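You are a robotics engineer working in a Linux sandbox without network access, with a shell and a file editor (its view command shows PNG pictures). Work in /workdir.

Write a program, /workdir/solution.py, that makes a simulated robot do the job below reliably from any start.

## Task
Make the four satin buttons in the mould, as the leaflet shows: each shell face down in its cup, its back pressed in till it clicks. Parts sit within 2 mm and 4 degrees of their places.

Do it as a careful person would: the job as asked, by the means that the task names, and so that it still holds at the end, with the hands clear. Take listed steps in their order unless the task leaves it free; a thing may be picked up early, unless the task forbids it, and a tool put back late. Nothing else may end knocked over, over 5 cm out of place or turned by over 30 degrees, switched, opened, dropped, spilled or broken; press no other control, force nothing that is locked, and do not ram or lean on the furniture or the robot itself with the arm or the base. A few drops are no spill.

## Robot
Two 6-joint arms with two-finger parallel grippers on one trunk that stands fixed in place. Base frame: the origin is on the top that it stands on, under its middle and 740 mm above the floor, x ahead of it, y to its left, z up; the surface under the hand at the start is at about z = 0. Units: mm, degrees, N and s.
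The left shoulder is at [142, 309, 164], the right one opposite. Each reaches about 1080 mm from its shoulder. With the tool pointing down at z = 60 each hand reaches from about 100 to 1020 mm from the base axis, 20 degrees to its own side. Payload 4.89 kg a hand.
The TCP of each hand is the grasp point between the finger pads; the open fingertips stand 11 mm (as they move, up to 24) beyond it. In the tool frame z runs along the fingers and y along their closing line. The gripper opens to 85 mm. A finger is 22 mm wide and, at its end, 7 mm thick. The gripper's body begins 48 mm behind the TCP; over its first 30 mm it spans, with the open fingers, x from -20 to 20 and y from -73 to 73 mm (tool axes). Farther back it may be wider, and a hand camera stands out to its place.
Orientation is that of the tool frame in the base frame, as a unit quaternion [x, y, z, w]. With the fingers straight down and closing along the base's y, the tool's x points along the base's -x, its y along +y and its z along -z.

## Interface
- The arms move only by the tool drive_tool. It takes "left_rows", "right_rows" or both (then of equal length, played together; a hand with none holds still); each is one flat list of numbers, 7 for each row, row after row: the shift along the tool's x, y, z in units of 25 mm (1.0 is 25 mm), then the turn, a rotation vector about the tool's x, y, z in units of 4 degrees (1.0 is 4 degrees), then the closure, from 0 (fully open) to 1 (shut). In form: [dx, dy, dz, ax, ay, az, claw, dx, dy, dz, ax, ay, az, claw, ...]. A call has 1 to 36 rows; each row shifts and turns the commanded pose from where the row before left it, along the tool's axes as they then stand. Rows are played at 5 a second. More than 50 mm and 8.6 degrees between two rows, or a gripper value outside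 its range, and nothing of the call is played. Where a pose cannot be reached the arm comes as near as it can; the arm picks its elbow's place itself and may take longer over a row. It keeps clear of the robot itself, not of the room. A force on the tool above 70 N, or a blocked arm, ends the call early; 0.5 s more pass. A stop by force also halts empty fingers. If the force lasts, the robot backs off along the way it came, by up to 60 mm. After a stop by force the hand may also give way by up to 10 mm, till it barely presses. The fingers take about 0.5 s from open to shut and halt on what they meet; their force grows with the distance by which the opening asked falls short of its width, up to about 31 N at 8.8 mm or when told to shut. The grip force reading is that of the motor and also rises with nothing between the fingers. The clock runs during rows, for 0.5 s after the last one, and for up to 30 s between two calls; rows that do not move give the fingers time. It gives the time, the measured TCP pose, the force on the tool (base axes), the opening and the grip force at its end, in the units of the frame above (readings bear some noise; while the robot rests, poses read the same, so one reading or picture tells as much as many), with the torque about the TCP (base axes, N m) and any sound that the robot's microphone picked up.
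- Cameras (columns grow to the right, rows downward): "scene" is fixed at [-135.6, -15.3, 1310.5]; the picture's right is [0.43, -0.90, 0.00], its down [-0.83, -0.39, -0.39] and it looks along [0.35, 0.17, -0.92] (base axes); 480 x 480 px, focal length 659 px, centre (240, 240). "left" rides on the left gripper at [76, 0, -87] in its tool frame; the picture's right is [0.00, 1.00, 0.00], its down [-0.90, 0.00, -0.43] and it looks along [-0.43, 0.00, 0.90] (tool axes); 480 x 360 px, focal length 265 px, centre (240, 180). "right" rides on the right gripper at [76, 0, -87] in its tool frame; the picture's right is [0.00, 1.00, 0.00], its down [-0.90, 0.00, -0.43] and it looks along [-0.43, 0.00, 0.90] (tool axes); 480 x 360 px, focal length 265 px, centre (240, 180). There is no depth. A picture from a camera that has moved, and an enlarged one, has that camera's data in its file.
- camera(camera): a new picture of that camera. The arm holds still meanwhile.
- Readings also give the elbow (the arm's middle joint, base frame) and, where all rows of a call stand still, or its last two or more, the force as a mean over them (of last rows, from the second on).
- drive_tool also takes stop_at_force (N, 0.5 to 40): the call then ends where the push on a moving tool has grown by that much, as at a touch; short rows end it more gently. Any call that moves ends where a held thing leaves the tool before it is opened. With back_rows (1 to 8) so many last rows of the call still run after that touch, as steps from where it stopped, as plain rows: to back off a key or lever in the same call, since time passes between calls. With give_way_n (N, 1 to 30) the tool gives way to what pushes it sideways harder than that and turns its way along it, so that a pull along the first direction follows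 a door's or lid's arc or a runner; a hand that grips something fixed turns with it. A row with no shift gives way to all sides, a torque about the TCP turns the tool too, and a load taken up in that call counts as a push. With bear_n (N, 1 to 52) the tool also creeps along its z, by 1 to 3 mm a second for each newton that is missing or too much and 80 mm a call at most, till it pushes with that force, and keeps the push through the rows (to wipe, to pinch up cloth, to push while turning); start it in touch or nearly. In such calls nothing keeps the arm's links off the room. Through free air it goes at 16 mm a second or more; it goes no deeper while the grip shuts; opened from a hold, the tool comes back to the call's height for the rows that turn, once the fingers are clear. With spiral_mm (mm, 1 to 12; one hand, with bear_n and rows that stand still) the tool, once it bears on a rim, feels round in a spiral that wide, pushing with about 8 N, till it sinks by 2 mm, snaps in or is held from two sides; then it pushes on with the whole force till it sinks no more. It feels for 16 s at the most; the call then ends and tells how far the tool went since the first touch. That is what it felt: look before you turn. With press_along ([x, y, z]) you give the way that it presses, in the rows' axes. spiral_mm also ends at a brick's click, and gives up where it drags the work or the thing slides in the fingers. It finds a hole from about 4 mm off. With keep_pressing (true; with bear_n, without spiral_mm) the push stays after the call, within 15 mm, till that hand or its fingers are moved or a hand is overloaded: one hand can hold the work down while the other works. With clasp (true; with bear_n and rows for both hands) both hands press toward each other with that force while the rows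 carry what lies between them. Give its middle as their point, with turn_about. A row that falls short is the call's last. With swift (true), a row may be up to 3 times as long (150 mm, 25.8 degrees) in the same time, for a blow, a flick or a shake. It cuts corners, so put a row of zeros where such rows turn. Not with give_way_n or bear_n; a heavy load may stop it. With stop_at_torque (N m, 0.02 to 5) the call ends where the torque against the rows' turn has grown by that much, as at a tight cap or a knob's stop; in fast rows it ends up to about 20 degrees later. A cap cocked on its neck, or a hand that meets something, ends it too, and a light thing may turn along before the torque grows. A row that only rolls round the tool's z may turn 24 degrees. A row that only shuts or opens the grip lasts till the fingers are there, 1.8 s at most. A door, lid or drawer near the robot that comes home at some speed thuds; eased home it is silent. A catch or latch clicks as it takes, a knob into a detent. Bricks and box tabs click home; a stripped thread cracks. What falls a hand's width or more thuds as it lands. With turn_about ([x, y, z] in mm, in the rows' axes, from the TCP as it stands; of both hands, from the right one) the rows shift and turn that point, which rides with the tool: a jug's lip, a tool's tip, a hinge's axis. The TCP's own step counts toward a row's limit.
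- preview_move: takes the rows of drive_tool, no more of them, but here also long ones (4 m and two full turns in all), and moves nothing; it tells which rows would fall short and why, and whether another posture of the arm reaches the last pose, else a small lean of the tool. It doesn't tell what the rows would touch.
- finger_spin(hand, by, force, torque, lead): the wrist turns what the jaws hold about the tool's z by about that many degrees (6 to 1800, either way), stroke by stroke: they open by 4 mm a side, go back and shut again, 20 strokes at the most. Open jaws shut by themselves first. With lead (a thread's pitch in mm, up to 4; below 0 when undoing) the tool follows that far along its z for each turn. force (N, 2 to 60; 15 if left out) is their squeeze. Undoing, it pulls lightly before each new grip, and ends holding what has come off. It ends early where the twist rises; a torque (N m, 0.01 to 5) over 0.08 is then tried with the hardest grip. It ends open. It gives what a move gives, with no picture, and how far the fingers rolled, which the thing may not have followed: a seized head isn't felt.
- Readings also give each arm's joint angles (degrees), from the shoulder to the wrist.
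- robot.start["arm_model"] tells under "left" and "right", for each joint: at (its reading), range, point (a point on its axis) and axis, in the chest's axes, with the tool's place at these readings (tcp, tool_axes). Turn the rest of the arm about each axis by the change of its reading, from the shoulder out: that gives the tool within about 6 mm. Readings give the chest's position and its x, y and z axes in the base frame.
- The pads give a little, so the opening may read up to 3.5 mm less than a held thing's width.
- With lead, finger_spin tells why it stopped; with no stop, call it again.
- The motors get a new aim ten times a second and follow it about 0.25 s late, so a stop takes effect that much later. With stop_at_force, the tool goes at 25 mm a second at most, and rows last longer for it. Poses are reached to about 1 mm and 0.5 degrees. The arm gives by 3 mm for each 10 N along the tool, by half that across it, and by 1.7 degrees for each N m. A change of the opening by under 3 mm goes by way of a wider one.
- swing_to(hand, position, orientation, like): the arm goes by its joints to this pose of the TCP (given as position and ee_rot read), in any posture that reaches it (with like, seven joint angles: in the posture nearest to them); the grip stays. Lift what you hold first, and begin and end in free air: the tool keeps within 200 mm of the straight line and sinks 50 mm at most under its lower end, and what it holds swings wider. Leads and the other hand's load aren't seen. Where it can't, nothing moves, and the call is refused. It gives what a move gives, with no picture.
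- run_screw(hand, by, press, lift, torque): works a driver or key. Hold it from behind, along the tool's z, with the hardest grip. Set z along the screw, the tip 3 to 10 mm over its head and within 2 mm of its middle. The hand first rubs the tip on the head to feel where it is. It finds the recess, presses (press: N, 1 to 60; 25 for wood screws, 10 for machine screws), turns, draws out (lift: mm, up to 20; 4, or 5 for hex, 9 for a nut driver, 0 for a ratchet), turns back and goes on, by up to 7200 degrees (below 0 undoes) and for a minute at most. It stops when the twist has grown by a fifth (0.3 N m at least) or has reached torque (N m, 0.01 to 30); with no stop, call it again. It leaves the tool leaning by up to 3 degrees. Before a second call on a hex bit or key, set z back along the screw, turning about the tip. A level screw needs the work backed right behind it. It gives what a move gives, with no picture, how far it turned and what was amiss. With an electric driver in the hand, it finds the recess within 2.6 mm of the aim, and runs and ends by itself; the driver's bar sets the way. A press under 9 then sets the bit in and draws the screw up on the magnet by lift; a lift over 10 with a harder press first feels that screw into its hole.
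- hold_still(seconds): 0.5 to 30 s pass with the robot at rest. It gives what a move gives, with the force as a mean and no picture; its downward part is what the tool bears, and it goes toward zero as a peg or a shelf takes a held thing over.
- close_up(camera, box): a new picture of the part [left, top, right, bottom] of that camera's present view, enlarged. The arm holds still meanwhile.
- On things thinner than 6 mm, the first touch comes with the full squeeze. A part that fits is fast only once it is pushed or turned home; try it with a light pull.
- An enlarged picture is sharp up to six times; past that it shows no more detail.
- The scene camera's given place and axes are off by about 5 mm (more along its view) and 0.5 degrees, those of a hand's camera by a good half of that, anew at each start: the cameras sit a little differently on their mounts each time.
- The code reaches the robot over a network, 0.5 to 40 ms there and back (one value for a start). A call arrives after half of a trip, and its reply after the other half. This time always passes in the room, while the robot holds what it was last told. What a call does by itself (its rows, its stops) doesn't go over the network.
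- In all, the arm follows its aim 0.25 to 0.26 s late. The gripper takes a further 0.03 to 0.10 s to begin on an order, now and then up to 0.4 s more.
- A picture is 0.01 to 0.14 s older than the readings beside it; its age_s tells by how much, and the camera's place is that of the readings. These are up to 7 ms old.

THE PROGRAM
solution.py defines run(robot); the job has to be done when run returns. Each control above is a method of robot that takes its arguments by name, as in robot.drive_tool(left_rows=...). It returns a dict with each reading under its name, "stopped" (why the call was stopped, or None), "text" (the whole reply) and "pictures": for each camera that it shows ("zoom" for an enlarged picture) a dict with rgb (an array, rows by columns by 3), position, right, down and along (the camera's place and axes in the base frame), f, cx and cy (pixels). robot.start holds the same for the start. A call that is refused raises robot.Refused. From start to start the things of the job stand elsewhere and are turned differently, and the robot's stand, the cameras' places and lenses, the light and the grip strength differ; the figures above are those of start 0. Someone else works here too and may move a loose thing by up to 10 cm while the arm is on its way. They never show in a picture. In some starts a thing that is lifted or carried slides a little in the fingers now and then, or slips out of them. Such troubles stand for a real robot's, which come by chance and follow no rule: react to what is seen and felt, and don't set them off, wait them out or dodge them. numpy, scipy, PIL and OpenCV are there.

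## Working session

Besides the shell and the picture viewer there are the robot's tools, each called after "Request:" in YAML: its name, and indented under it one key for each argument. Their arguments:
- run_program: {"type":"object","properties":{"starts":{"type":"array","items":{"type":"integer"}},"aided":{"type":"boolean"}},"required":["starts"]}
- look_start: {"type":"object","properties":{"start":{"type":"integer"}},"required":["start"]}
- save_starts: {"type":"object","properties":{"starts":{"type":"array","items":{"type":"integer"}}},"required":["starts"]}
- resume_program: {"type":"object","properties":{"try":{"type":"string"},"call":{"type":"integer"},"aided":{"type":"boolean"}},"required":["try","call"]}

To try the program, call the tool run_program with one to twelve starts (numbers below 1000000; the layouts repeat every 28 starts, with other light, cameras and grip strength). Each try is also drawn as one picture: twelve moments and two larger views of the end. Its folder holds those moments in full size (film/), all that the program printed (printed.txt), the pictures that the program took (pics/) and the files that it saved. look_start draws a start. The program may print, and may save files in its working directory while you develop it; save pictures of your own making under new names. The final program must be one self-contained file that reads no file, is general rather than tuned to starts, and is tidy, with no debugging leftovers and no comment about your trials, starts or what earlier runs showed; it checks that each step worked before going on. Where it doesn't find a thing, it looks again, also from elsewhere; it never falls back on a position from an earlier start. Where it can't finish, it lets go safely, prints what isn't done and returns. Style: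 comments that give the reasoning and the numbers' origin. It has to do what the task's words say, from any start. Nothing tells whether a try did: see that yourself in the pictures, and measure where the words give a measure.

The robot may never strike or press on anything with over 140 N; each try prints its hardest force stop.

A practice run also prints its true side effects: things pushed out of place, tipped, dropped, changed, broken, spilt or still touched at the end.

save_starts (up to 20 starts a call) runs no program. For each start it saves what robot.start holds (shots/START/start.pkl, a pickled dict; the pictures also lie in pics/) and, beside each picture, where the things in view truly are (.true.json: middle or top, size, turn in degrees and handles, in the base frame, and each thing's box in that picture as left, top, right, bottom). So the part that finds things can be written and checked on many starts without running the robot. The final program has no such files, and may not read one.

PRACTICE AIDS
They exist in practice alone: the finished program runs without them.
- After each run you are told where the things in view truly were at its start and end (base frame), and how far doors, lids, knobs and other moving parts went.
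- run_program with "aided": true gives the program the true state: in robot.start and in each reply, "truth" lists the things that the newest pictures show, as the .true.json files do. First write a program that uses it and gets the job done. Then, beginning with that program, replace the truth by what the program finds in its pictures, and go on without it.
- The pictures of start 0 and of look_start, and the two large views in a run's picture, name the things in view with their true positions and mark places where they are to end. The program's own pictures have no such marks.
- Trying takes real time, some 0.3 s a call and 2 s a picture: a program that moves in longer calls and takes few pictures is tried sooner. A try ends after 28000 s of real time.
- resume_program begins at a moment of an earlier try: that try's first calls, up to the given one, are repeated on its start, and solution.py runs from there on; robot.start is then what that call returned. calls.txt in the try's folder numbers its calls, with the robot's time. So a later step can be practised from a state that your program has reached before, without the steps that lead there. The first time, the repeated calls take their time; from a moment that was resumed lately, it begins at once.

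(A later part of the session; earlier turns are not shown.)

```bash
cd /workdir; cat src/c_find.py
```

```text
# --- Finding things ----------------------------------------------------------

CELL = 2.0      # about one pixel of a picture from the survey height
# The work area as a grid: from the robot to past the leaflet, between the arms' bases and a little more.
GRID = np.stack(np.meshgrid(np.arange(0, 640, CELL), np.arange(-340, 640, CELL), [0.0]), -1)[:, :, 0]
GREY_FROM_MAT = np.array([0.15, 0.04])  # paper and bare metal are this much redder and bluer than the mat


def grey_of(views):
    """The hue that grey has for this camera in this light. Most of the work area is bare mat."""
    points = GRID[::5, ::5]
    hues = [view.sample(view.colours(1.0), points)[view.shows(points)][:, 1:] for view in views]
    return np.median(np.vstack(hues), axis=0) + GREY_FROM_MAT


def find_cups(views, grey):
    """Four blue discs in a row, the two large ones first; or nothing."""
    discs = []
    points = GRID + (CUP_RIM - 3) * UP
    for view in views:
        hue = view.sample(view.colours(0.7), points)[..., 1:] - grey
        shown = view.shows(points)
        labels, count = ndimage.label(ndimage.binary_fill_holes(hue[..., 1] - hue[..., 0] > 0.35) | ~shown)
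        for label in range(1, count + 1):
            patch = points[labels == label]
            middle, radius = patch.mean(axis=0), CELL * np.sqrt(len(patch) / np.pi)
            is_round = np.linalg.norm(patch - middle, axis=1).max() < radius + 5
            if is_round and 17 < radius < 29 and all(distance(middle, other) > 20 for other, _ in discs):
                discs.append((middle, radius))
    for row in itertools.permutations(discs, 4):
        middles, radii = map(np.array, zip(*row))
        gaps = np.linalg.norm(np.diff(middles, axis=0), axis=1)
        straight = gaps.sum() - distance(middles[0], middles[-1]) < 2
        if straight and np.all((gaps > 45) & (gaps < 80)) and radii[:2].min() > radii[2:].max():
            return [Thing(kind, np.append(middle[:2], BOARD_TOP))
                    for kind, middle in zip((LARGE_CUP, LARGE_CUP, SMALL_CUP, SMALL_CUP), middles)]
    return []


@dataclass
class Leaflet:
    """An A3 card that leans back from its front edge onto a stand."""
    front: np.ndarray       # middle of the front edge
    heading: float          # direction in which it leans
    HALF_WIDTH, DEPTH, TOP_BACK, HEIGHT = 210.0, 195.0, 135.0, 265.0

    def gap(self, points):
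        line = points[..., :2] - self.front
        back, aside = line @ unit(self.heading), np.abs(line @ unit(self.heading + 90)) - self.HALF_WIDTH
        slope = np.arctan2(self.HEIGHT, self.TOP_BACK)
        before = points[..., 2] * np.cos(slope) - back * np.sin(slope)
        around = np.maximum.reduce([before, back - self.DEPTH, points[..., 2] - self.HEIGHT])
        both = (around > 0) & (aside > 0)
        return np.where(both, np.hypot(around, aside), np.maximum(around, aside))

    def hides(self, view, point):
        return self.gap(np.linspace(view.origin, point, 100)).min() < 3

    @classmethod
    def border(cls, places, inset):
        """Points along the card's front and sides, so far inside its edges,
        for each place (x and y of the front edge's middle, heading)."""
        side = cls.HALF_WIDTH - inset
        aside, up = np.array([(a, inset) for a in np.linspace(-side, side, 14)]
                             + [(a, b) for a in (-side, side) for b in np.linspace(25, 150, 5)]).T
        up = up / np.hypot(cls.TOP_BACK, cls.HEIGHT)
        level = (places[:, None, :2] + aside[:, None] * unit(places[:, None, 2] + 90)
                 + cls.TOP_BACK * up[:, None] * unit(places[:, None, 2]))
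        return np.dstack([level, np.broadcast_to(cls.HEIGHT * up, level.shape[:2])])


def find_leaflet(views, grey):
    """The place at which the card's outline has paper inside it and none outside."""
    papers = []
    for view in views:
        pixels = np.stack(np.meshgrid(*map(np.arange, view.size)), -1) + 0.5
        paper = np.linalg.norm(view.colours(1.0)[..., 1:] - grey, axis=-1) < 0.07
        paper = np.where(view.shows(view.on_plane(pixels, 0.0)), paper, np.nan).astype(np.float32)
        papers.append(np.pad(paper[1:-1, 1:-1], 1, constant_values=np.nan))

    def best(middle, spread, step, inset):
        axes = [np.arange(m - s, m + s + 0.01, d) for m, s, d in zip(middle, spread, step)]
        places = np.stack(np.meshgrid(*axes), -1).reshape(-1, 3)
        inside, outside = Leaflet.border(places, inset), Leaflet.border(places, -inset)
        contrast = np.array([(view.sample(paper, inside) - view.sample(paper, outside))[..., 0]
                             for view, paper in zip(views, papers)])
        score = (np.nansum(contrast, axis=0) / np.maximum(np.isfinite(contrast).sum(axis=0), 1)).mean(axis=1)
        return places[score.argmax()], score.max()

    place, score = best((460, 120, 0), (160, 400, 36), (10, 20, 4), 12.0)
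    place, _ = best(place, (14, 24, 4), (2, 3, 1), 4.0)
    return Leaflet(place[:2], place[2]) if score > 0.4 else None


def uncovered(view, points, parts):
    """Which points of a level grid show, and are not covered by one of these parts."""
    shown = view.shows(points)
    for part in parts:
        middle = view.on_plane(view.pixels(part.foot + part.kind.top * UP), points[0, 0, 2])
        shown &= np.linalg.norm(points - middle, axis=-1) > part.kind.radius + 1
    return shown


def round_spots(view, grey, least, known=()):
    """Scores and places of patches of a part's size and hue, the best first.
    A part that lies by itself in plain view scores about 0.9."""
    points = GRID + 5 * UP
    red, blue = np.moveaxis(view.sample(view.colours(0.7), points)[..., 1:] - grey, -1, 0)
    # Black, metal and ivory pass; the mat, the wood, the cups and yellow card don't.
    plain = ((np.abs(red) < 0.1) & (blue > -0.3) & (blue < 0.15) & uncovered(view, points, known)).astype(np.float32)
    spread = CELL * np.hypot(*np.mgrid[-14:15, -14:15])
    score = 0.0
    for part in SHELLS + BACKS:
        disc, ring = spread < part.radius - 1, np.abs(spread - part.radius - 5) < 2
        score = np.maximum(score, cv2.filter2D(plain, -1, disc / disc.sum() - ring / ring.sum()))
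    score = ndimage.gaussian_filter(score, 1.0)
    peaks = (score == ndimage.maximum_filter(score, 13)) & (score > least)
    spots = sorted(zip(score[peaks], GRID[peaks]), key=lambda spot: -spot[0])
    return [(value, spot) for value, spot in spots if view.shows(spot + 22 * SPOKES).mean() > 0.9]


def coloured_like(kind, view, grey):
    """An image that is 1 where the picture has this kind's colour."""
    lightness, red, blue = np.moveaxis(view.colours(1.0) - np.append(0.0, grey), -1, 0)
    # Black satin is darker than the mat, the wood and the cups; the other parts are lighter.
    # Ivory has 0.08 or more less blue than grey has, metal no less.
    neutral = (np.abs(red) < 0.09) & (blue > -0.3) & (blue < 0.15)
    dark = lightness < np.median(lightness[~neutral] if (~neutral).any() else lightness) - 0.1
    match = {"black": dark, "ivory": ~dark & (blue < -0.04), "metal": ~dark & (blue >= -0.04)}[kind.colour]
    return (neutral & match).astype(np.float32)


def measure(view, grey, kind, guess, search):
    """The foot of a part of this kind that lies level and right way up near a guess,
    or None. A part in plain view bears out 0.6 or more of its edge points."""
    foot, share = fit(view, kind, guess, search)
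    image = coloured_like(kind, view, grey)

    def coloured(radius, height):
        ring = foot + radius * SPOKES + height * UP
        shown = view.shows(ring)
        return view.sample(image, ring)[shown].sum() / max(shown.sum(), 1)

    # A shell that lies face down has bare metal in its middle, not satin.
    face_up = kind in SHELLS and coloured(0.6 * (kind.radius - 9), 7.0) > 0.65
    return foot if share > 0.5 and coloured(kind.radius - 1.3, kind.top) > 0.4 and not face_up else None


def identify(view, grey, guess, search):
    """The part that lies near a guess, or None."""
    # Largest first: the rings inside a part can pass for a smaller one.
    for kind in sorted(SHELLS + BACKS, key=lambda kind: -kind.radius):
        foot = measure(view, grey, kind, guess, search)
        if foot is not None:
            return Thing(kind, foot)
    return None


def best_match(view, grey, kind, place, known):
    """How well the picture shows a rim of this kind's colour and size within 30 mm
    of a place, and where. That also finds a part that lies askew or on others."""
    steps = np.arange(-55.0, 56.0)
    points = place + np.stack(np.meshgrid(steps, steps, [0.0]), -1)[:, :, 0]
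    coloured = view.sample(coloured_like(kind, view, grey), points)[..., 0] * uncovered(view, points, known)
    spread = np.hypot(*np.mgrid[-25:26, -25:26]) - kind.radius
    rim, around = np.abs(spread + 3) < 2, np.abs(spread - 4) < 2
    score = ndimage.gaussian_filter(cv2.filter2D(coloured, -1, rim / rim.sum() - around / around.sum()), 1.5)
    score[np.linalg.norm(points - place, axis=-1) > 30] = 0.0
    return float(score.max()), points.reshape(-1, 3)[score.argmax()]


def hues_around(view, grey, place, radius):
    """Red and blue, from grey, all over a disc; nothing unless the whole of it shows."""
    points = place + np.linspace(0.2, 1.0, 5)[:, None, None] * radius * SPOKES
    return (view.sample(view.colours(1.0), points)[..., 1:] - grey).T if view.shows(points).all() else None


def is_bare(view, grey, place):
    hues = hues_around(view, grey, place, 30.0)
    return hues is not None and np.mean(np.linalg.norm(hues.T + GREY_FROM_MAT, axis=-1) < 0.09) > 0.97


def is_empty(view, grey, cup):
    hues = hues_around(view, grey, np.append(cup.foot[:2], CUP_RIM), 10.0)
    return hues is not None and np.mean(hues[1] - hues[0] > 0.35) > 0.9


def calibrate(views, cups, given):
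    """The camera's true mount and the cups' places, such that all views agree.
    Views from opposite sides and from two heights tell the two apart."""
    mount, feet = given, np.array([cup.foot for cup in cups])
    usual = np.array([3.0, 3.0, 3.0, 0.3, 0.3, 0.3])    # the mount's error as the manual gives it
    rim = (CUP_RIM - BOARD_TOP) * UP
    for search in (10.0, 3.0):
        sightings = []
        for view in views:
            view = View(view.picture, view.gripper, mount)
            for index, cup in enumerate(cups):
                foot, share = fit(view, cup.kind, feet[index], search)
                if share > 0.6 and view.shows(foot + cup.kind.radius * SPOKES).mean() > 0.7:
                    sightings.append((view, index, view.pixels(foot + rim)))
        if len(sightings) < 10:
            return None

        def misses(unknown):
            places = unknown[6:].reshape(-1, 2)
            seen = [View(view.picture, view.gripper, unknown[:6]).on_plane(pixel, CUP_RIM)[:2] - places[index]
                    for view, index, pixel in sightings]
            return np.concatenate(seen + [0.2 * (unknown[:6] - given) / usual])

        result = optimize.least_squares(misses, np.append(mount, feet[:, :2]), loss="soft_l1", f_scale=0.3)
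        mount, feet[:, :2] = result.x[:6], result.x[6:].reshape(-1, 2)
    scatter = np.sqrt(np.mean(result.fun[:-6] ** 2))
    dbg("calibrated", len(sightings), round(scatter, 2), mount.round(2), feet[:, :2].round(1).tolist())
    return (mount, feet) if scatter < 0.5 else None
```

```bash
cd /workdir; cat src/d_plan.py src/e_hand.py
```

```text
# --- Keeping clear -----------------------------------------------------------

TRAVEL_Z = 76.0     # a carried part then passes 7 mm or more over a finished button
HIGH_Z = 400.0      # over all that stands on the tables; the leaflets reach 300
WRIST_RANGE = 168.0     # the last joint stops at 175 degrees
SIDE = {"left": 1.0, "right": -1.0}


def closure_for(opening):
    """The closure that gives this opening; read off the gripper."""
    return float(np.interp(opening, [0, 13.3, 21.3, 29.9, 38.2, 47.2, 60.2, 85],
                           [1.0, 0.85, 0.75, 0.65, 0.55, 0.45, 0.3, 0.0]))


def tool_axes(yaw):
    cos, sin = unit(yaw)
    return np.array([[-cos, -sin, 0.0], [-sin, cos, 0.0], [0.0, 0.0, -1.0]])


def to_segment(points, a, b):
    a, line = np.asarray(a, float), np.subtract(b, a)
    share = np.clip((points - a) @ line / (line @ line), 0, 1)
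    return np.linalg.norm(points - a - share[..., None] * line, axis=-1)


def to_box(points, middle, heading, half_size):
    along = unit(heading)
    local = points - middle
    local = np.stack([local[..., :2] @ along, local[..., :2] @ [-along[1], along[0]], local[..., 2]], -1)
    outside = np.abs(local) - half_size
    return np.linalg.norm(np.maximum(outside, 0), axis=-1) + np.minimum(outside.max(axis=-1), 0)


class Arm:
    """An arm as a chain of balls, with its lengths taken from the arm model."""

    def __init__(self, name, model, chest):
        base, shoulder, _, elbow, wrist_1, wrist_2, wrist_3 = np.array(model["point"]) + chest
        across = np.array(model["axis"][1])

        def in_plane(line):
            return float(np.linalg.norm(line - (line @ across) * across))

        self.side, self.base = SIDE[name], base
        self.forearm_out = abs((wrist_1 - base) @ across)
        self.hand_out = abs((wrist_3 - base) @ across)
        self.upper, self.fore = in_plane(elbow - shoulder), in_plane(wrist_1 - elbow)
        self.hand_ahead = distance(wrist_3, wrist_2)
        self.wrist_height = wrist_2[2] - chest[2] - model["tcp"][2]

    def heading(self, places):
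        """Where the arm points when its hand is at these places."""
        line = places[..., :2] - self.base[:2]
        reach = np.maximum(np.linalg.norm(line, axis=-1), self.hand_out)
        return bearing(line) + self.side * np.degrees(np.arcsin(self.hand_out / reach))

    def yaws(self, place):
        """The ways in which the hand can be turned there."""
        return self.heading(place) + np.arange(-150, 151, 6)

    def balls(self, poses, opening):
        """Middles and radii of the balls at each pose, and whether it is in reach."""
        heading = self.heading(poses)
        ahead = np.pad(unit(heading), ((0, 0), (0, 1)))
        inward = np.pad(unit(heading - 90 * self.side), ((0, 0), (0, 1)))
        wrist_3 = poses[:, :3] + self.wrist_height * UP
        wrist_2 = wrist_3 - self.hand_ahead * ahead
        wrist_1 = wrist_2 - (self.hand_out - self.forearm_out) * inward
        root = self.base + self.forearm_out * inward
        out, rise = np.sum((wrist_1 - root) * ahead, axis=1), wrist_1[:, 2] - root[:, 2]
        span = np.hypot(out, rise)
        fold = (self.upper ** 2 + span ** 2 - self.fore ** 2) / (2 * self.upper * span)
        lift = np.arctan2(rise, out) + np.arccos(np.clip(fold, -1, 1))
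        elbow = root + self.upper * (np.cos(lift)[:, None] * ahead + np.sin(lift)[:, None] * UP)
        # At its limit of 164 degrees the elbow leaves a span of 120 mm.
        in_reach = ((out > 0) & (span > 135) & (span < self.upper + self.fore - 15)
                    & (np.abs(poses[:, 3] - heading) < WRIST_RANGE))

        # The links' and housings' radii are measured in pictures of the robot.
        links = [(wrist_1, elbow, 45, 6), (wrist_1 - 20 * inward, wrist_2, 44, 4),
                 (wrist_2 - 20 * ahead, wrist_3, 44, 3), (wrist_3 + 20 * UP, poses[:, :3] + 95 * UP, 44, 4)]
        middles = [a + share * (b - a) for a, b, _, count in links for share in np.linspace(0, 1, count)]
        radii = [radius for _, _, radius, count in links for _ in range(count)]

        # Camera, knuckles, pads and fingertips, as x, y, z in the tool frame and radius.
        half, tip = opening / 2, fingertips(opening)
        gripper = [(76, 0, -95, 28), (50, 0, -115, 25)]
        for y in (-1, 1):
            gripper += [(0, y * 52, -65, 23), (0, y * (half + 20), -32, 20), (0, y * (half + 7), tip - 24, 13),
                        (-6, y * (half + 4), tip - 6, 6), (6, y * (half + 4), tip - 6, 6)]
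        x_axis = np.pad(-unit(poses[:, 3]), ((0, 0), (0, 1)))
        y_axis = np.pad(unit(poses[:, 3] + 90), ((0, 0), (0, 1)))
        middles += [poses[:, :3] + x * x_axis + y * y_axis - z * UP for x, y, z, _ in gripper]
        radii += [ball[3] for ball in gripper]
        return np.stack(middles, 1), np.array(radii, float), in_reach


class Table:
    """What stands where, and which ways are clear."""

    def __init__(self, arms):
        self.arms = arms
        self.leaflet = None
        self.cups = []
        self.parts = []

    def mould(self):
        """The middle of the mould, halfway between its outermost rims, and the direction of its row."""
        first, last = self.cups[0].foot, self.cups[-1].foot
        heading = float(bearing(first - last))
        return ((first + last)[:2] + (LARGE_CUP.radius - SMALL_CUP.radius) * unit(heading)) / 2, heading

    def beside_mould(self, points, half_size=BOARD_HALF_SIZE):
        middle, heading = self.mould()
        return to_box(points * (1, 1, 0), (*middle, 0), heading, (*half_size, np.inf))

    def steps_left(self):
        """In the leaflet's order: all shells and then all backs, the large ones first."""
        return [(cup, kinds[cup.kind]) for kinds in (SHELL_FOR, BACK_FOR) for cup in self.cups
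                if kinds[cup.kind] not in cup.holds]

    def missing(self):
        """The kinds of part that are neither in the mould nor known to lie somewhere."""
        wanted = Counter(kind for _, kind in self.steps_left())
        return list(wanted - Counter(part.kind for part in self.parts))

    def all_parts(self):
        return self.parts + [Thing(kind, np.append(cup.foot[:2], kind.seat))
                             for cup in self.cups for kind in cup.holds]

    def highest(self):
        """The top of the mould with what is in it."""
        return max([BUTTON_TOP] + [part.foot[2] + BACK_HEIGHT for part in self.all_parts() if part.kind in BACKS])

    def low_things(self, place, yaw, inner, outer):
        """The height of each piece of the mould and the parts, and its gap to fingers
        that reach from `inner` to `outer` mm on both sides of a place."""
        swept = np.linspace(inner, outer, 8)
        x, y = np.meshgrid(np.linspace(-11, 11, 7), np.append(swept, -swept))
        points = place + np.stack([x, y, 0 * x], -1) @ tool_axes(yaw).T
        things = [(BOARD_TOP, self.beside_mould(points).min()),
                  (TABS_TOP, self.beside_mould(points, TABS_HALF_SIZE).min())]
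        for thing in self.cups + self.all_parts():
            gap = np.linalg.norm(points[..., :2] - thing.foot[:2], axis=-1).min()
            things.append((thing.foot[2] + thing.kind.top, gap - thing.kind.radius))
            if thing.kind in BACKS:
                things.append((thing.foot[2] + BACK_HEIGHT, gap - SHANK_RADIUS))
        return things

    def crowding(self, place, yaw, opening, tip_z):
        """A cost for the low things within 10 mm of the fingers, which are 12 mm thick at their height."""
        things = self.low_things(place, yaw, opening / 2, opening / 2 + 12)
        return sum(max(10 - gap, 0) ** 2 / 5 for top, gap in things if top > tip_z - 1)

    def height_under(self, part, yaw, opening):
        """The top of the highest thing under fingers that close on a part."""
        things = self.low_things(part.foot, yaw, part.kind.radius - 3, opening / 2 + 7)
        return max([top for top, gap in things if gap < 2], default=0.0)

    def clearance(self, arm, poses, opening):
        """Room to spare from the high things at each pose, beyond a margin:
        10 mm from the leaflet, which tips easily, and 20 mm from the arms' bases."""
        points, radii, in_reach = arm.balls(poses, opening)
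        # The mast between the arms: its foot, its bracket and its leaning pole. These
        # shapes are generous: preview_move objects only from 35 mm inside them.
        mast = np.minimum.reduce([to_segment(points, (0, 0, 0), (0, 0, 45)) - 48,
                                  to_box(points, (-5, 0, 90), 0, (87, 27, 12)),
                                  to_segment(points, (6, 0, 100), (-190, 0, 800)) - 18])
        gaps = [radii + 0.3 * (mast - radii + 30)]
        gaps += [to_segment(points, other.base * (1, 1, 0), other.base + 15 * UP) - 88
                 for other in self.arms.values()]
        if self.leaflet:
            gaps.append(self.leaflet.gap(points) - 10)
        return np.where(in_reach, (np.minimum.reduce(gaps) - radii).min(axis=1), -np.inf)

    def way_clearance(self, arm, poses, opening):
        legs = [np.linspace(a, b, 2 + int(np.abs(b - a).max() / 12)) for a, b in zip(poses, poses[1:])]
        return float(self.clearance(arm, np.vstack(legs), opening).min())

    def route(self, arm, start, goal, opening):
        """Waypoints to the goal: straight on if that is clear, else round by
        the nearest place from which it is, and turning the hand there."""
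        ends = self.clearance(arm, np.array([start, goal]), opening).min()
        enough = min(ends, 8.0) - 2.0
        if self.way_clearance(arm, [start, goal], opening) >= enough:
            return [goal]
        places = [start[:2], goal[:2]] + [(x, y) for x in range(150, 401, 50) for y in range(-200, 501, 50)]
        height = max(start[2], goal[2])
        for place in sorted(places, key=lambda place: distance(place, start) + distance(place, goal)):
            way = [np.array([*place, height, start[3]]), np.array([*place, height, goal[3]]), goal]
            if self.way_clearance(arm, [start] + way, opening) >= enough:
                return way
        return None


# --- One hand ----------------------------------------------------------------

ROW_MM, ROW_DEGREES, ROWS_A_CALL = 45.0, 8.0, 36    # just within drive_tool's limits
TOUCH = 4.0     # well above the force reading's noise of about 0.5 N


class Hand:
    """An arm with its gripper and camera. It always points straight down."""

    def __init__(self, robot, name):
        self.robot, self.name, self.reading = robot, name, robot.start
        self.arm = Arm(name, robot.start["arm_model"][name], np.array(robot.start["chest position"]))
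        self.opening = 85.0         # as asked; `width` is what the fingers read
        picture = robot.start["pictures"][name]
        place = [(picture["position"] - self.position) @ picture[key] for key in ("right", "down", "along")]
        self.mount, self.calibrated = np.append(place, np.zeros(3)), False
        self.grey = None
        self.clicked = False
        # The robot adds each row to the pose it was last told, so that pose is tracked.
        self.aim = np.zeros(4)
        self.aim = self.pose
        self.first_axes = self.axes

    @property
    def position(self):
        return np.array(self.reading[self.name + "_position"])

    @property
    def axes(self):
        return Rotation.from_quat(self.reading[self.name + "_ee_rot"]).as_matrix()

    @property
    def pose(self):
        turned = bearing(-self.axes[:, 0]) - self.aim[3]
        return np.append(self.position, self.aim[3] + (turned + 180) % 360 - 180)

    @property
    def width(self):
        return self.reading[self.name + "_grip_width"]

    @property
    def holding(self):
        return self.width > self.opening + 1.8

    @property
    def push(self):
        """How hard the hand presses down."""
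        return self.reading[self.name + "_wrist_force"][2]

    def rows(self, start, goal, row_mm=ROW_MM, row_degrees=ROW_DEGREES):
        span = goal - start
        count = 1 + int(max(np.linalg.norm(span[:3]) / row_mm, abs(span[3]) / row_degrees))
        step = span / count
        return [[*step[:3] @ tool_axes(start[3] + k * step[3]) / 25, 0.0, 0.0, -step[3] / 4,
                 closure_for(self.opening)] for k in range(count)]

    def as_argument(self, rows):
        return {self.name + "_rows": [float(value) for row in rows for value in row]}

    def play(self, rows, **stops):
        self.reading = self.robot.drive_tool(**self.as_argument(rows), **stops)
        sounds = [line for line in self.reading["text"].splitlines() if line.startswith("heard")]
        self.clicked |= any("snap" in line or "click" in line for line in sounds)
        return not self.reading["stopped"]

    def move(self, *way, row_mm=ROW_MM, **stops):
        """Go through these poses. False if the robot ended the move early."""
        poses = np.array([self.aim, *way], float)
        rows = [row for a, b in zip(poses, poses[1:]) for row in self.rows(a, b, row_mm)]
        # The arm follows late and a picture is up to 0.14 s old: let it come to rest.
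        rows += [[0.0] * 6 + [closure_for(self.opening)]] * 2
        # A stop can leave the hand leaning; less than a degree is the arm's own play.
        lean = Rotation.from_matrix(self.axes.T @ tool_axes(self.pose[3])).as_rotvec(degrees=True)[:2]
        if np.linalg.norm(lean) > 1.0:
            rows[0][3:5] = np.clip(lean, -2, 2) / 4
        for first in range(0, len(rows), ROWS_A_CALL):
            if not self.play(rows[first:first + ROWS_A_CALL], **stops):
                self.aim = self.pose
                return False
        # Rounding adds up over many calls, so the tracked pose is drawn toward the measured one.
        self.aim = poses[-1].copy()
        self.aim += (self.pose - self.aim) / 4
        return True

    def travel(self, *way, row_mm=ROW_MM):
        """A move that should meet nothing."""
        if not self.move(*way, row_mm=row_mm):
            raise Stuck(f"the {self.name} hand's move was {self.reading['stopped'].split(';')[0]}")

    def can_follow(self, *way):
        poses = np.array([self.aim, *way], float)
        rows = [row for a, b in zip(poses, poses[1:]) for row in self.rows(a, b, 300.0, 60.0)]
        return "fall short" not in self.robot.preview_move(**self.as_argument(rows))["text"]

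    def rise(self, z=TRAVEL_Z):
        if self.aim[2] < z - 3:
            self.travel((*self.aim[:2], z, self.aim[3]), row_mm=15.0)

    def set_opening(self, opening):
        self.opening = opening
        self.move(self.aim)

    def release(self, opening):
        """Let go bit by bit: a light part follows a finger that leaves it quickly."""
        self.play([[0.0] * 6 + [closure_for(self.width + gap)] for gap in (-4, -2, 0, 2, 4)])
        self.set_opening(opening)

    def lower(self, place, step):
        """Bring the TCP down to a place; True if it touches something first.
        The joints' play lets one long move stray by 2 mm, so it goes in short
        steps, each of which takes back half of the miss that the readings show."""
        for _ in range(40):
            miss = place - self.position
            if miss[2] > -0.6:
                break
            shift = (*miss[:2] / 2, max(miss[2], -step), 0.0)
            if not self.move(self.aim + shift, row_mm=step + 1, stop_at_force=TOUCH) or self.push > TOUCH:
                return True
        return False

    def press(self, force):
        """Go on down till the push has grown to this force; False if it doesn't."""
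        # The arm itself gives by 0.3 mm for each newton. Slow rows keep the overshoot to some 4 N.
        return not self.move(self.aim - (0, 0, 8 + 0.3 * force, 0), row_mm=1.0, stop_at_force=force)

    def view(self, picture):
        return View(picture, (self.position, self.axes, self.width), self.mount)

    def look(self):
        return self.view(self.robot.camera(camera=self.name)["pictures"][self.name])

    def outlook(self):
        """The geometry of the camera's present view, without a new picture."""
        first = self.robot.start["pictures"][self.name]
        turn = self.axes @ self.first_axes.T
        return self.view({**first, **{key: turn @ first[key] for key in ("right", "down", "along")}})

    def look_at(self, point, radius):
        """A close-up of so many mm round a point; six times is the sharpest."""
        view = self.outlook()
        half = np.clip(radius / view.mm_per_pixel(point), 30, 179) * np.array([4 / 3, 1])
        middle = np.clip(view.pixels(point), half, view.size - half)
        box = [int(value) for value in np.concatenate([middle - half, middle + half])]
        return self.view(self.robot.close_up(camera=self.name, box=box)["pictures"]["zoom"])
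```

```bash
cd /workdir; head -c 29000 src/f_job.py
```

```text
# --- The job -----------------------------------------------------------------

MIDDLE = np.array([290.0, 100.0])       # of the work area
SURVEY_Z = 340.0                        # the fingertips are then 50 mm over the leaflet
PARKING = {"left": 150.0, "right": -10.0}   # bearings from their bases that leave the other arm its room
TRIES = 6                               # in a row that get no further, before giving up


class Job:
    """One hand works at a time, while the other is parked."""

    def __init__(self, robot):
        self.robot = robot
        self.hands = [Hand(robot, name) for name in ("right", "left")]
        self.table = Table({hand.name: hand.arm for hand in self.hands})
        self.hand = None
        self.failed_yaws = []       # of the grips that came to nothing since the last good one

    # Moving about.

    def swing(self, hand, place, yaw):
        """Go round the arm's base to a place, over everything."""
        base = hand.arm.base[:2]
        ends = [(np.linalg.norm(at - base), bearing(at - base), turn)
                for at, turn in ((hand.aim[:2], hand.aim[3]), (place, yaw))]
        way = [(*base + reach * unit(angle), HIGH_Z, turn) for reach, angle, turn in np.linspace(*ends, 9)]
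        if not hand.move(*way):
            raise Stuck(f"the {hand.name} arm was stopped on its way")

    def park(self, hand):
        self.swing(hand, hand.arm.base[:2] + 480 * unit(PARKING[hand.name]), PARKING[hand.name])

    def withdraw(self):
        if not self.go(*MIDDLE, HIGH_Z, self.hand.arm.heading(MIDDLE)):
            raise Stuck(f"the {self.hand.name} arm has no clear way up")

    def use(self, hand):
        if hand is not self.hand:
            if self.hand:
                self.withdraw()
                self.park(self.hand)
            self.swing(hand, MIDDLE, hand.arm.heading(MIDDLE))
            self.hand = hand
        if self.table.cups and not hand.calibrated:
            self.calibrate()

    def go(self, *goal):
        """False, and no move, if there is no clear way."""
        hand = self.hand
        way = self.table.route(hand.arm, hand.aim, np.array(goal, float), hand.opening)
        if not way or not hand.can_follow(*way):
            return False
        hand.travel(*way)
        return True

    def approach(self, hands, place, tip_z, opening, z=TRAVEL_Z):
        """Bring a hand over a place at height z, turned so that it has most room. tip_z(yaw) is
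        how low its fingertips are to go there; the lower the better."""
        options = []
        for hand in hands:
            for yaw in hand.arm.yaws(place):
                tip = tip_z(yaw)
                poses = np.array([(*place[:2], tip + fingertips(opening), yaw), (*place[:2], z, yaw)])
                room = self.table.way_clearance(hand.arm, poses, opening)
                # More than 12 mm to spare isn't worth a turn, nor a little more a change of hands.
                cost = (abs(yaw - hand.aim[3]) / 100 if hand is self.hand else 8.0) - min(room, 12.0)
                cost += 10 * sum(abs((yaw - other + 90) % 180 - 90) < 20 for other in self.failed_yaws)
                if room > 0:
                    options.append((cost + 3 * tip + self.table.crowding(place, yaw, opening, tip), hand, yaw))
        for _, hand, yaw in sorted(options, key=lambda option: option[0]):
            self.use(hand)
            if not hand.holding:
                hand.opening = opening
            if self.go(*place[:2], z, yaw):
                dbg(" approach", hand.name, round(yaw))
                return hand, yaw
        raise Stuck(f"no hand has room at {np.round(place[:2])}")

    # Looking.

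    def overviews(self):
        """Pictures of the work area, taken as they are asked for. The first three, along
        the table, cover it. The others look across it, outward and then inward."""
        side = self.hand.arm.side
        poses = [(0, side * y, -90 * side) for y in (234, -6, -246)]
        poses += [(-20, -200, 0), (-20, 200, 0), (60, 200, -180 * side), (60, -200, -180 * side)]
        for x, y, yaw in poses:
            if self.go(*MIDDLE + (x, y), SURVEY_Z, yaw):
                yield self.hand.look()

    def look_down(self, place):
        """A close-up from nearly straight above, where a thing's height matters
        little and the fingers hide nothing; None if the hand can't get there."""
        hand = self.hand
        for yaw in sorted(hand.arm.yaws(place), key=lambda yaw: abs(yaw - hand.aim[3])):
            pose = np.array([*place[:2] + 45 * unit(yaw), 110.0, yaw])
            if self.table.clearance(hand.arm, pose[None], hand.opening)[0] > 0 and self.go(*pose):
                return hand.look_at(place, 55)
        return None

    def survey(self):
        hand, table, overviews = self.hand, self.table, self.overviews()
        views = list(itertools.islice(overviews, 2))
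        for view in overviews:
            views.append(view)
            hand.grey = grey_of(views)
            cups, table.leaflet = find_cups(views, hand.grey), find_leaflet(views, hand.grey)
            if cups and table.leaflet:
                table.cups = cups
                return
        raise Stuck("the mould or the leaflet was not found")

    def calibrate(self):
        hand, views = self.hand, []
        middle, heading = self.table.mould()
        ahead = hand.arm.heading(middle)
        across = ahead + (heading - ahead) % 180 - 90
        for heights in ((200.0, TRAVEL_Z), (160.0, 110.0)):
            for yaw, z in itertools.product((across, across - 180 * np.sign(across - ahead)), heights):
                # With the fingers just past the row, the camera has all four cups.
                if self.go(*middle + 25 * unit(yaw), z, yaw):
                    views.append(hand.look())
            found = calibrate(views, self.table.cups, hand.mount)
            if found:
                hand.mount, hand.calibrated, hand.grey = found[0], True, grey_of(views)
                for cup, foot in zip(self.table.cups, found[1]):
                    cup.foot = foot
                return
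        raise Stuck("the cups could not be measured")

    def search(self):
        """Note anew the parts that lie level on the mat, till none is missing. Returns the overviews."""
        hand, table, views = self.hand, self.table, []
        table.parts.clear()
        for view in self.overviews():
            views.append(view)
            for cup in table.cups:
                if is_empty(view, hand.grey, cup):
                    cup.holds.clear()
            for _, spot in round_spots(view, hand.grey, 0.55):
                known = any(distance(spot, part.foot) < 15 for part in table.parts)
                on_mould = table.beside_mould(view.on_plane(view.pixels(spot), BOARD_TOP + 7)) < 2
                if known or on_mould or table.leaflet.hides(view, spot):
                    continue
                part = identify(hand.look_at(spot + 5 * UP, 35), hand.grey, spot, 6.0)
                dbg("spot", spot[:2], part and (part.kind.name, part.foot.round(1)))
                if part and part.kind in table.missing():
                    table.parts.append(part)
                if not table.missing():
                    return views
            if not table.missing():
                break
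        return views

    def find_stray(self, kind, views):
        """A missing part that lies on the mould, askew or on another, or None."""
        hand, table, matches = self.hand, self.table, []
        # A back in its shell doesn't show as a spot of its own, so the cups that wait for one come first.
        waiting = [cup for cup, wanted in table.steps_left() if wanted is kind and cup.holds]
        known = [part for part in table.all_parts()
                 if part.kind in BACKS or all(distance(part.foot, cup.foot) > 1 for cup in waiting)]
        places = [cup.foot for cup in waiting]
        spots = [(score, spot) for view in views for score, spot in round_spots(view, hand.grey, 0.2, table.all_parts())
                 if not table.leaflet.hides(view, spot)]
        for _, spot in sorted(spots, key=lambda spot: -spot[0]):
            if all(distance(spot, place) > 20 for place in places):
                places.append(spot)

        def match(place):
            place = np.append(place[:2], 26.0 if table.beside_mould(place) < 0 else 10.0)
            view = self.look_down(place)
            return best_match(view, hand.grey, kind, place, known) if view else (0.0, place)

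        # Parts score 0.55 to 0.95, and other things 0.4 at the most.
        for place in places[:8]:
            matches.append(match(place))
            if matches[-1][0] > 0.7:
                break
        dbg("matches", kind.name, [(round(m[0], 2), m[1][:2].round().tolist()) for m in matches])
        score, place = max(matches, key=lambda match: match[0], default=(0.0, None))
        return Thing(kind, match(place)[1]) if score > 0.45 else None

    def take_stock(self):
        """Find all loose parts, and bring those that have strayed to where they can be taken."""
        for _ in range(3):
            views = self.search()
            stray = next(filter(None, (self.find_stray(kind, views) for kind in self.table.missing())), None)
            if not stray:
                return
            if not self.settle(stray) and not self.retrieve(stray):
                self.draw_out(stray)

    # Handling.

    def pick(self, kind):
        """Take a part from the mat. Returns where its foot then is, in the tool frame."""
        part = next((part for part in self.table.parts if part.kind is kind), None)
        if not part:
            raise Stuck(f"no {kind.name} was found")
        grip_z = kind.tip_height + fingertips(kind.width)
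        dbg("pick", kind.name, part.foot.round(1))
        self.table.parts.remove(part)
        hand, yaw = self.approach(self.hands, part.foot, lambda yaw: kind.tip_height, kind.width + 14)

        def locate(guess):
            seen = identify(hand.look_at(guess + 5 * UP, 35), hand.grey, guess, 7.0)
            dbg(" seen", seen and (seen.kind.name, seen.foot.round(1)), truth(hand, guess))
            if not seen or seen.kind is not kind:
                raise Stuck(f"a {kind.name} is no longer where it was")
            return seen.foot

        # The last look is from where the fingertips are just higher than any part.
        foot = locate(part.foot)
        hand.travel((*foot[:2], grip_z + 17, yaw), row_mm=10.0)
        foot = locate(foot)
        self.failed_yaws.append(yaw)
        hand.opening = kind.width + 8       # wider was for the view alone
        if hand.lower(np.append(foot[:2], grip_z), 4.0):
            self.draw_out(Thing(kind, foot))
            raise Stuck(f"the fingers met something beside a {kind.name}")
        hand.set_opening(kind.grip)
        if abs(hand.width - kind.width) > 2.5:
            hand.release(kind.width + 8)
            raise Stuck(f"the fingers missed a {kind.name}")
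        self.failed_yaws.clear()
        # The fingers centre it between them.
        return (foot - hand.position) @ hand.axes * (1, 0, 1)

    def place(self, kind, hold, cup):
        seat = np.append(cup.foot[:2], kind.seat)
        z = self.table.highest() + 8 + hold[2]
        self.hand.rise(z)
        hand, yaw = self.approach([self.hand], seat, lambda yaw: CUP_RIM, kind.width + 8, z)
        # From 12 mm up even a part that has slid in the fingers is clear of the rim.
        hand.travel((*(seat - hand.axes @ hold + 12 * UP), yaw), row_mm=8.0)
        if not hand.holding:
            raise Stuck(f"a {kind.name} slipped out of the fingers")
        held = hand.position + hand.axes @ hold
        if kind in SHELLS:
            # A shell shows well between the fingers. They hide too much of a back.
            foot = measure(hand.look_at(held + 7 * UP, 30), hand.grey, kind, held, 5.0)
            dbg(" hold", hold.round(1), "fit", foot is not None and ((foot - held) @ hand.axes).round(1), "w", hand.width, held_truth(hand, kind, hold))
            hold = hold if foot is None else (foot - hand.position) @ hand.axes
        else: hand.look_at(held + 7 * UP, 30); dbg(" hold", hold.round(1), "w", hand.width, held_truth(hand, kind, hold))

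        target = seat - hand.axes @ hold
        hand.clicked = False
        hand.lower(target - 2 * UP, 2.0)
        dbg(" down", (hand.position - target).round(1), hand.clicked, hand.width)
        if hand.holding and not hand.clicked:
            # A shell is 4 mm from home when the fingertips reach the rim. A back
            # that has missed the shell's mouth rests on its rim, also 4 mm up.
            short = hand.position[2] - target[2]
            if not -1.5 < short < (7.0 if kind in SHELLS else 3.3):
                raise Stuck(f"a {kind.name} did not go into its place")
        if hand.holding and kind in BACKS:
            hand.press(kind.press_force)
            dbg(" pressed", (hand.position - target).round(1), hand.clicked)
        hand.release(kind.width + 8)

        self.press_flat(Thing(kind, seat), seat, yaw)
        if kind in BACKS and not hand.clicked:
            raise Stuck(f"a {kind.name} did not click")
        cup.holds.append(kind)

    def press_flat(self, part, seat, yaw):
        """A part may rest askew in its place; both fingertips on its top set it
        level. The height at which they end, good to 0.3 mm, tells that it is home."""
        hand, kind = self.hand, part.kind
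        home = np.append(seat[:2], BUTTON_TOP + fingertips(kind.press_opening))
        hand.travel((*part.foot[:2], home[2] + 6, yaw), row_mm=10.0)
        hand.set_opening(kind.press_opening)
        if hand.holding:
            raise Stuck(f"a {kind.name} clings to the fingers")
        if hand.lower(np.append(part.foot[:2], home[2]), 2.0):
            # An edge that rests on the rim has to slide off it, and the pads draw it along.
            hand.move(hand.aim + (*(seat - part.foot)[:2], -1, 0), row_mm=1.0, stop_at_force=kind.press_force)
        flat = False
        for _ in range(3):
            if flat or hand.position[2] > home[2] + 4.5:    # higher up they would press on something else
                break
            hand.press(kind.press_force)
            dbg(" flat", kind.name, round(hand.position[2] - home[2], 1), hand.clicked, hand.push)
            flat = abs(hand.position[2] - home[2]) < 0.6
        hand.rise()
        foot = measure(hand.look_at(seat + 7 * UP, 35), hand.grey, kind, seat, 3.0)
        dbg(" placed", foot is not None and (foot - seat)[:2].round(1), truth(hand, seat))
        if not flat or foot is None:
            raise Stuck(f"a {kind.name} does not lie flat in its place")

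    def settle(self, stray):
        """Press a part home if it has fallen into a cup that waits for it. True if that worked."""
        for cup, kind in self.table.steps_left():
            if kind is stray.kind and distance(cup.foot, stray.foot) < 5:
                dbg("settle", kind.name, stray.foot.round(1), truth(self.hand, stray.foot))
                seat = np.append(cup.foot[:2], kind.seat)
                _, yaw = self.approach(self.hands, seat, lambda yaw: CUP_RIM, kind.width + 8)
                try:
                    self.press_flat(stray, seat, yaw)
                except Stuck as trouble:
                    print("Trouble:", trouble)
                    self.free_hand()
                    return False
                cup.holds.append(kind)
                return True
        return False

    def retrieve(self, stray):
        """Take hold of a part however it lies, and lay it on the mat. True if that worked."""
        place, opening = self.bare_place(stray.foot), 2 * stray.kind.radius + 14

        def lowest(yaw):
            # The fingers must close over the cups, which are fixed, and over what they hold.
            return self.table.height_under(stray, yaw, opening) + 0.5

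        dbg("retrieve", stray.kind.name, stray.foot.round(1), truth(self.hand, stray.foot))
        hand, yaw = self.approach(self.hands, stray.foot, lowest, opening)
        if hand.lower(np.append(stray.foot[:2], lowest(yaw) + fingertips(0.0)), 4.0):
            # The fingertips come forward as they close.
            hand.travel(hand.aim + (0, 0, fingertips(0.0) - fingertips(opening), 0))
        self.failed_yaws.append(yaw)
        # Gently first: a hard squeeze turns a leaning shell on its edge.
        hand.set_opening(stray.kind.grip)
        if not hand.holding:
            hand.set_opening(0.0)
        dbg(" gripped", hand.width, round(hand.position[2] - fingertips(hand.width), 1))
        if not hand.holding or not hand.move(hand.aim + (0, 0, 8, 0), row_mm=2.0, stop_at_force=8.0):
            hand.release(opening)
            return False
        self.failed_yaws.clear()
        hand.rise()
        self.set_down(place)
        return True

    def draw_out(self, part):
        """Where the fingers can't get round a part, they press on it, shut, and draw it into the open."""
        self.hand.rise()
        if any(distance(part.foot, cup.foot) < 8 for cup in self.table.cups):
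            return
        dbg("draw", part.kind.name, part.foot.round(1), truth(self.hand, part.foot))
        hand, _ = self.approach(self.hands, part.foot, lambda yaw: 7.0, 0.0)
        if hand.lower(np.append(part.foot[:2], fingertips(0.0) + 2), 3.0):
            start = hand.aim - (0, 0, 2, 0)     # which makes a push of about 7 N
            ends = start + 35 * np.pad(SPOKES[::3], ((0, 0), (0, 1)))
            ends = ends[self.table.clearance(hand.arm, ends, 0.0) > 0]
            end = min(ends, default=start, key=lambda end: sum(
                self.table.crowding(point, 0.0, 0.0, 0.0) for point in np.linspace(start, end, 4)[:, :3]))
            hand.move(start, end, row_mm=4.0, stop_at_force=20.0)
        hand.rise()
        hand.look(); dbg(" drawn", hand.position.round(), truth(hand, hand.position, 50))

    def bare_place(self, near):
        """A bare patch of mat beside the mould."""
        hand, table = self.hand, self.table
        middle, heading = table.mould()
        places = [np.append(middle + along * unit(heading) + aside * unit(heading + 90), 0.0)
                  for along in range(-120, 121, 40) for aside in (-130, -85, 85, 130)]
        for place in sorted(places, key=lambda place: distance(place, near)):
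            if table.leaflet.gap(place) > 90 and all(distance(place, part.foot) > 55 for part in table.parts):
                view = self.look_down(place)
                if view and is_bare(view, hand.grey, place):
                    return place
        raise Stuck("there is no room to set a part down")

    def set_down(self, place):
        floor = fingertips(0.0) + 1.0
        hand, yaw = self.approach([self.hand], place, lambda yaw: 1.0, self.hand.width + 12)
        for _ in range(3):
            hand.lower(np.append(place[:2], floor), 4.0)
            hand.release(hand.width + 12)
            # Shutting the fingers over it shakes off what clings to them, or shows it.
            hand.travel((*place[:2], floor + 22, yaw), row_mm=10.0)
            hand.set_opening(0.0)
            if not hand.holding:
                break
        hand.rise()
        hand.look(); dbg(" set down", place, truth(hand, place, 40))

    def free_hand(self):
        self.hand.rise()
        if self.hand.holding:
            self.set_down(self.bare_place(self.hand.aim))

    # The whole of it.

    def inspect(self):
        """A last look at each button."""
        for cup in self.table.cups:
            kind, view = BACK_FOR[cup.kind], self.look_down(cup.foot + 10 * UP)
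            if not view:
                continue
            foot = measure(view, self.hand.grey, kind, np.append(cup.foot[:2], kind.seat), 4.0)
            dbg("final", foot is not None and (foot - cup.foot)[:2].round(1), truth(self.hand, cup.foot))
            if foot is None or distance(foot, cup.foot) > 2.0:
                raise Stuck("a button does not show in its place")

    def attempt(self):
        """Do what is left of the job."""
        if self.hand:
            self.free_hand()
        else:
            for hand in self.hands:
                hand.travel((*hand.aim[:2], HIGH_Z, hand.aim[3]))
            self.park(self.hands[1])
            self.use(self.hands[0])
        if not self.table.cups:
            self.survey()
        if not self.hand.calibrated:
            self.calibrate()
        self.take_stock()
        for cup, kind in self.table.steps_left():
            self.place(kind, self.pick(kind), cup)
        self.inspect()

    def work(self):
        """Returns what kept the job from being done, or None."""
        tries, fewest_left = 0, np.inf
        while True:
            try:
                return self.attempt()
            except (Stuck, self.robot.Refused) as trouble:
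                print("Trouble:", trouble)
                self.hand.look(); dbg("TROUBLE", trouble, self.hand.pose.round(1), self.hand.width, [t for t in truth(self.hand, self.hand.position, 200) if t[2] or t[1][2] > 8])
                left = len(self.table.steps_left()) if self.table.cups else np.inf
                tries, fewest_left = 1 if left < fewest_left else tries + 1, min(left, fewest_left)
                if tries >= TRIES:
                    return trouble

    def leave(self):
        try:
            self.free_hand()
            self.withdraw()
        except (Stuck, self.robot.Refused) as trouble:
            print("Could not withdraw:", trouble)


def run(robot):
    job = Job(robot)
    trouble = job.work()
    if job.hand:
        job.leave()
    if trouble:
        left = [kind.name for _, kind in job.table.steps_left()]
        print(f"Not done, because {trouble}. Still to go in: {', '.join(left) or 'not known'}.")
    else:
        print("Four buttons are made.")
```

```bash
cd /workdir; cat dev/debug.py dev/drops.py dev/common.py dev/stat.py; ls runs | tail -5; ls runs | wc -l
```

```text
LAST = {}


def dbg(*a):
    with open("log.txt", "a") as f:
        print(f"[{LAST.get('n', 0)}]", *a, file=f)


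def truth(hand, foot, within=25):
    return [(t["name"][:5] + t["name"][-6:], t["centre"], t.get("tilt")) for t in LAST.get("truth") or []
            if "centre" in t and "button" in t["name"] and distance(t["centre"], foot) < within]


def held_truth(hand, kind, hold):
    """True middle of the held part, from where it is thought to be, in tool axes."""
    middle = hand.position + hand.axes @ hold + (5.5 if kind in SHELLS else 7) * UP
    found = [t for t in LAST.get("truth") or [] if "centre" in t and t["name"].startswith(kind.name[:5])
             and t["name"].endswith(kind.name[-4:])]
    t = min(found, key=lambda t: np.linalg.norm(t["centre"] - middle), default=None)
    return t and ("true", ((t["centre"] - middle) @ hand.axes).round(1).tolist(), t.get("tilt"))


class Spy:
    def __init__(self, robot):
        self.robot, self.start, self.Refused = robot, robot.start, robot.Refused

    def __getattr__(self, name):
        def call(**k):
            reply = getattr(self.robot, name)(**k)
            LAST["n"] = LAST.get("n", 0) + 1
            if reply.get("pictures"):
                LAST["truth"], LAST["fresh"] = reply.get("truth"), True
            with open("moves.txt", "a") as f:
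                side = "left" if "left_rows" in k else "right"
                extra = [l[:160] for l in reply["text"].splitlines() if not l.startswith(("left", "right", "chest", "time_s"))]
                print(LAST["n"], name, len(k.get(side + "_rows", [])) // 7, *[reply.get(side + q) for q in ("_position", "_wrist_force", "_grip_width", "_grasp_force")], reply.get("time_s"), extra, file=f)
            return reply
        return call


plain_view = Hand.view


def spy_view(self, picture):
    view = plain_view(self, picture)
    if LAST.get("fresh"):
        LAST["fresh"] = False
        import pickle
        with open("views.pkl", "ab") as f:
            pickle.dump((LAST["n"], self.name, view.gripper, self.mount, self.grey, LAST.get("truth"),
                         {k: v for k, v in picture.items() if k != "rgb"},
                         cv2.imencode(".jpg", picture["rgb"], [cv2.IMWRITE_JPEG_QUALITY, 97, cv2.IMWRITE_JPEG_SAMPLING_FACTOR, cv2.IMWRITE_JPEG_SAMPLING_FACTOR_444])[1]), f)
    return view


Hand.view = spy_view
plain_run = run


def run(robot):
    plain_run(Spy(robot))


import random
RNG = random.Random()
plain_place = Job.place
DROPPED = set()


def dropping_place(self, kind, hold, cup):
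    if (kind, id(cup)) not in DROPPED or RNG.random() < DROP_AGAIN:
        DROPPED.add((kind, id(cup)))
        hand = self.hand
        hand.rise(self.table.highest() + 8 + hold[2])
        goal = np.array([*cup.foot[:2], hand.aim[2], hand.aim[3]])
        mode = RNG.choice(["path", "path", "path", "over"])
        rows = hand.rows(hand.aim, goal)
        n = len(rows)
        rows += [[0.0] * 6 + [closure_for(hand.opening)]] * 3
        k = RNG.randrange(max(n - 3, 0), n + 1) if mode == "path" else 99
        for row in range(k, len(rows)):
            rows[row] = rows[row][:6] + [closure_for(kind.width + 1)]
        hand.play(rows); hand.aim = goal
        hand.set_opening(kind.width + 2); hand.set_opening(kind.width + 6); hand.move(hand.aim + (0, 0, 45, 0)); hand.set_opening(kind.grip)
        hand.look()
        placed = [p for p in self.table.all_parts() if p.kind is kind]
        ts = [t for t in LAST.get("truth") or [] if t["name"].startswith(kind.name[:5]) and t["name"].endswith(kind.name[-4:])
              and all(distance(t["centre"], p.foot) > 6 or t["centre"][2] > p.foot[2] + 10 for p in placed)]
        dbg("DROP", kind.name, mode, [((np.array(t["centre"]) - (*cup.foot[:2], 0)).round().tolist(), t["tilt"]) for t in ts])
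        raise Stuck("drop")
    plain_place(self, kind, hold, cup)


DROP_AGAIN = 0.25
Job.place = dropping_place
import sys,glob,json,pickle,os,re
sys.path.insert(0,'/workdir/dev'); sys.path.insert(0,'/workdir')
import numpy as np
from vis import load
def truth(s):
    out={}
    for t in (s%28,s%28+28):
        for f in glob.glob(f'/workdir/shots/{t}/pics/*.true.json'):
            for e in json.load(open(f))['things']:
                if 'centre' in e: out[(e['name'],tuple(e['centre']))]=e
    return list(out.values())
def leaflet_truth(s):
    return [e for e in truth(s) if e['name']=='leaflet' and abs(e['centre'][1])<400 and e['size'][2]<280][0]
KN={'large satin button shell':'large shell','small satin button shell':'small shell','large button back':'large back','small button back':'small back'}
def parts_truth(s):
    return [(KN[e['name']],np.array(e['centre'][:2])) for e in truth(s) if e['name'] in KN]
import importlib, cv2
def core(parts='abcde'):
    src=''.join(open(f).read() for p in parts for f in sorted(glob.glob(f'/workdir/src/{p}_*.py')))
    open('/workdir/dev/core.py','w').write(src)
    import core as C
    return C
def mkview(C,f,width=85.,mount=np.zeros(6)):
    p=load(f) if isinstance(f,str) else f
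    A=np.column_stack([p['right'],p['down'],p['along']])
    N=np.column_stack([[0,1,0],[-.9027,0,-.4302],[-.4302,0,.9027]])
    R=A@N.T
    return C.View(p,(p['position']-R@[76,0,-86.5],R,width),mount)
def shots(run):
    """call number (as in log.txt) -> picture file"""
    d=glob.glob(f'/workdir/runs/{run}*')[0]
    ns=[int(l.split()[0]) for l in open(d+'/moves.txt') if l.split()[1] in ('camera','close_up')]
    fs=[f for f in sorted(glob.glob(d+'/pics/*.png'),key=lambda f:int(os.path.basename(f).split('_')[0])) if not os.path.basename(f).startswith('000')]
    return dict(zip(ns,fs))
def overlay(C,v,kind,foot,s=1,text=''):
    im=cv2.resize(v.picture['rgb'],None,fx=s,fy=s,interpolation=cv2.INTER_CUBIC)
    if kind is not None:
        pts,_=C.edge_points(v,kind,foot); pts=pts[v.shows(foot+pts)]
        for u,w in v.pixels(foot+pts): cv2.circle(im,(int(u*16*s-8),int(w*16*s-8)),14,(255,0,0),-1,cv2.LINE_AA,4)
    cv2.putText(im,text,(3,14),0,0.5,(255,255,0),1,cv2.LINE_AA)
    return im
def tile(ims,cols=3,out='/workdir/view/s.png',scale=1):
    from PIL import Image
    ims=[cv2.resize(i,(int(480*scale),int(360*scale)),interpolation=cv2.INTER_AREA) for i in ims]
    ims=ims+[np.zeros_like(ims[0])]*(-len(ims)%cols)
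    Image.fromarray(np.vstack([np.hstack(ims[i:i+cols]) for i in range(0,len(ims),cols)])).save(out)

def views(C,run):
    """call number -> View (with .truth, .grey, .hand)"""
    out={}
    with open(glob.glob(f'/workdir/runs/{run}*')[0]+'/views.pkl','rb') as f:
        while True:
            try: n,name,gr,mount,grey,tr,pic,jpg=pickle.load(f)
            except EOFError: return out
            v=C.View({**pic,'rgb':cv2.imdecode(jpg,cv2.IMREAD_COLOR)},gr,mount); v.truth=tr; v.grey=grey; v.hand=name; v.mount=mount; out[n]=v
def sub(path,*pairs):
    path='/workdir/'+path
    s=open(path).read()
    for a,b in pairs:
        assert a in s,(path,a)
        s=s.replace(a,b)
    open(path,'w').write(s)
def events(run):
    d=glob.glob(f'/workdir/runs/{run}*')[0]
    return [(int(m[1]),m[2],l) for l in open(d+'/log.txt') for m in [re.match(r'\[(\d+)\]\s+(\S+)',l)] if m]
from common import *
pat=sys.argv[1]; verbose=len(sys.argv)>2
nums=lambda t:[float(x) for x in re.findall(r'-?\d+\.?\d*',t)]
fl=[];dn={'s':[],'b':[]};pl=[]
for d in sorted(glob.glob(f'/workdir/runs/{pat}*')):
    if not os.path.exists(d+'/log.txt'): continue
    run=os.path.basename(d); notes=[]; kind=None
    for n,ev,l in events(run):
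        if ev=='pick': kind=l.split()[3]
        if ev=='down': dn[kind[0]].append(nums(l)[1:4])
        if ev=='flat': fl.append(nums(l)[1])
        if ev=='placed':
            if 'False' in l: notes.append(l.strip()[:170])
            else: pl.append(np.hypot(*nums(l)[1:3]))
        if ev=='hold' and 'true' in l:
            t=nums(l[l.index('true'):])
            if np.abs(t[:3]).max()>1.8 or t[3]>5: notes.append(l.strip()[:170])
        if ev in('TROUBLE','settle','retrieve','gripped','DROP','turn','draw','drawn','matches'): notes.append(l.strip()[:260])
    print(run,'snaps',open(d+'/moves.txt').read().count('snap'),'thuds',open(d+'/moves.txt').read().count('thud'),open(d+'/printed.txt').read().strip().split('\n')[-1][:100])
    for x in notes: print('    ',x)
if verbose:
    for k,a in dn.items(): a=np.array(a); print('down',k,len(a),'xy max',np.hypot(*a[:,:2].T).max().round(1),'z',np.percentile(a[:,2],[0,5,50,95,100]))
    print('flat',np.percentile(fl,[0,5,50,95,100]),'placed',np.percentile(pl,[50,95,100]))
032_start84
032_start86
032_start87
032_start88
032_start91
88
```

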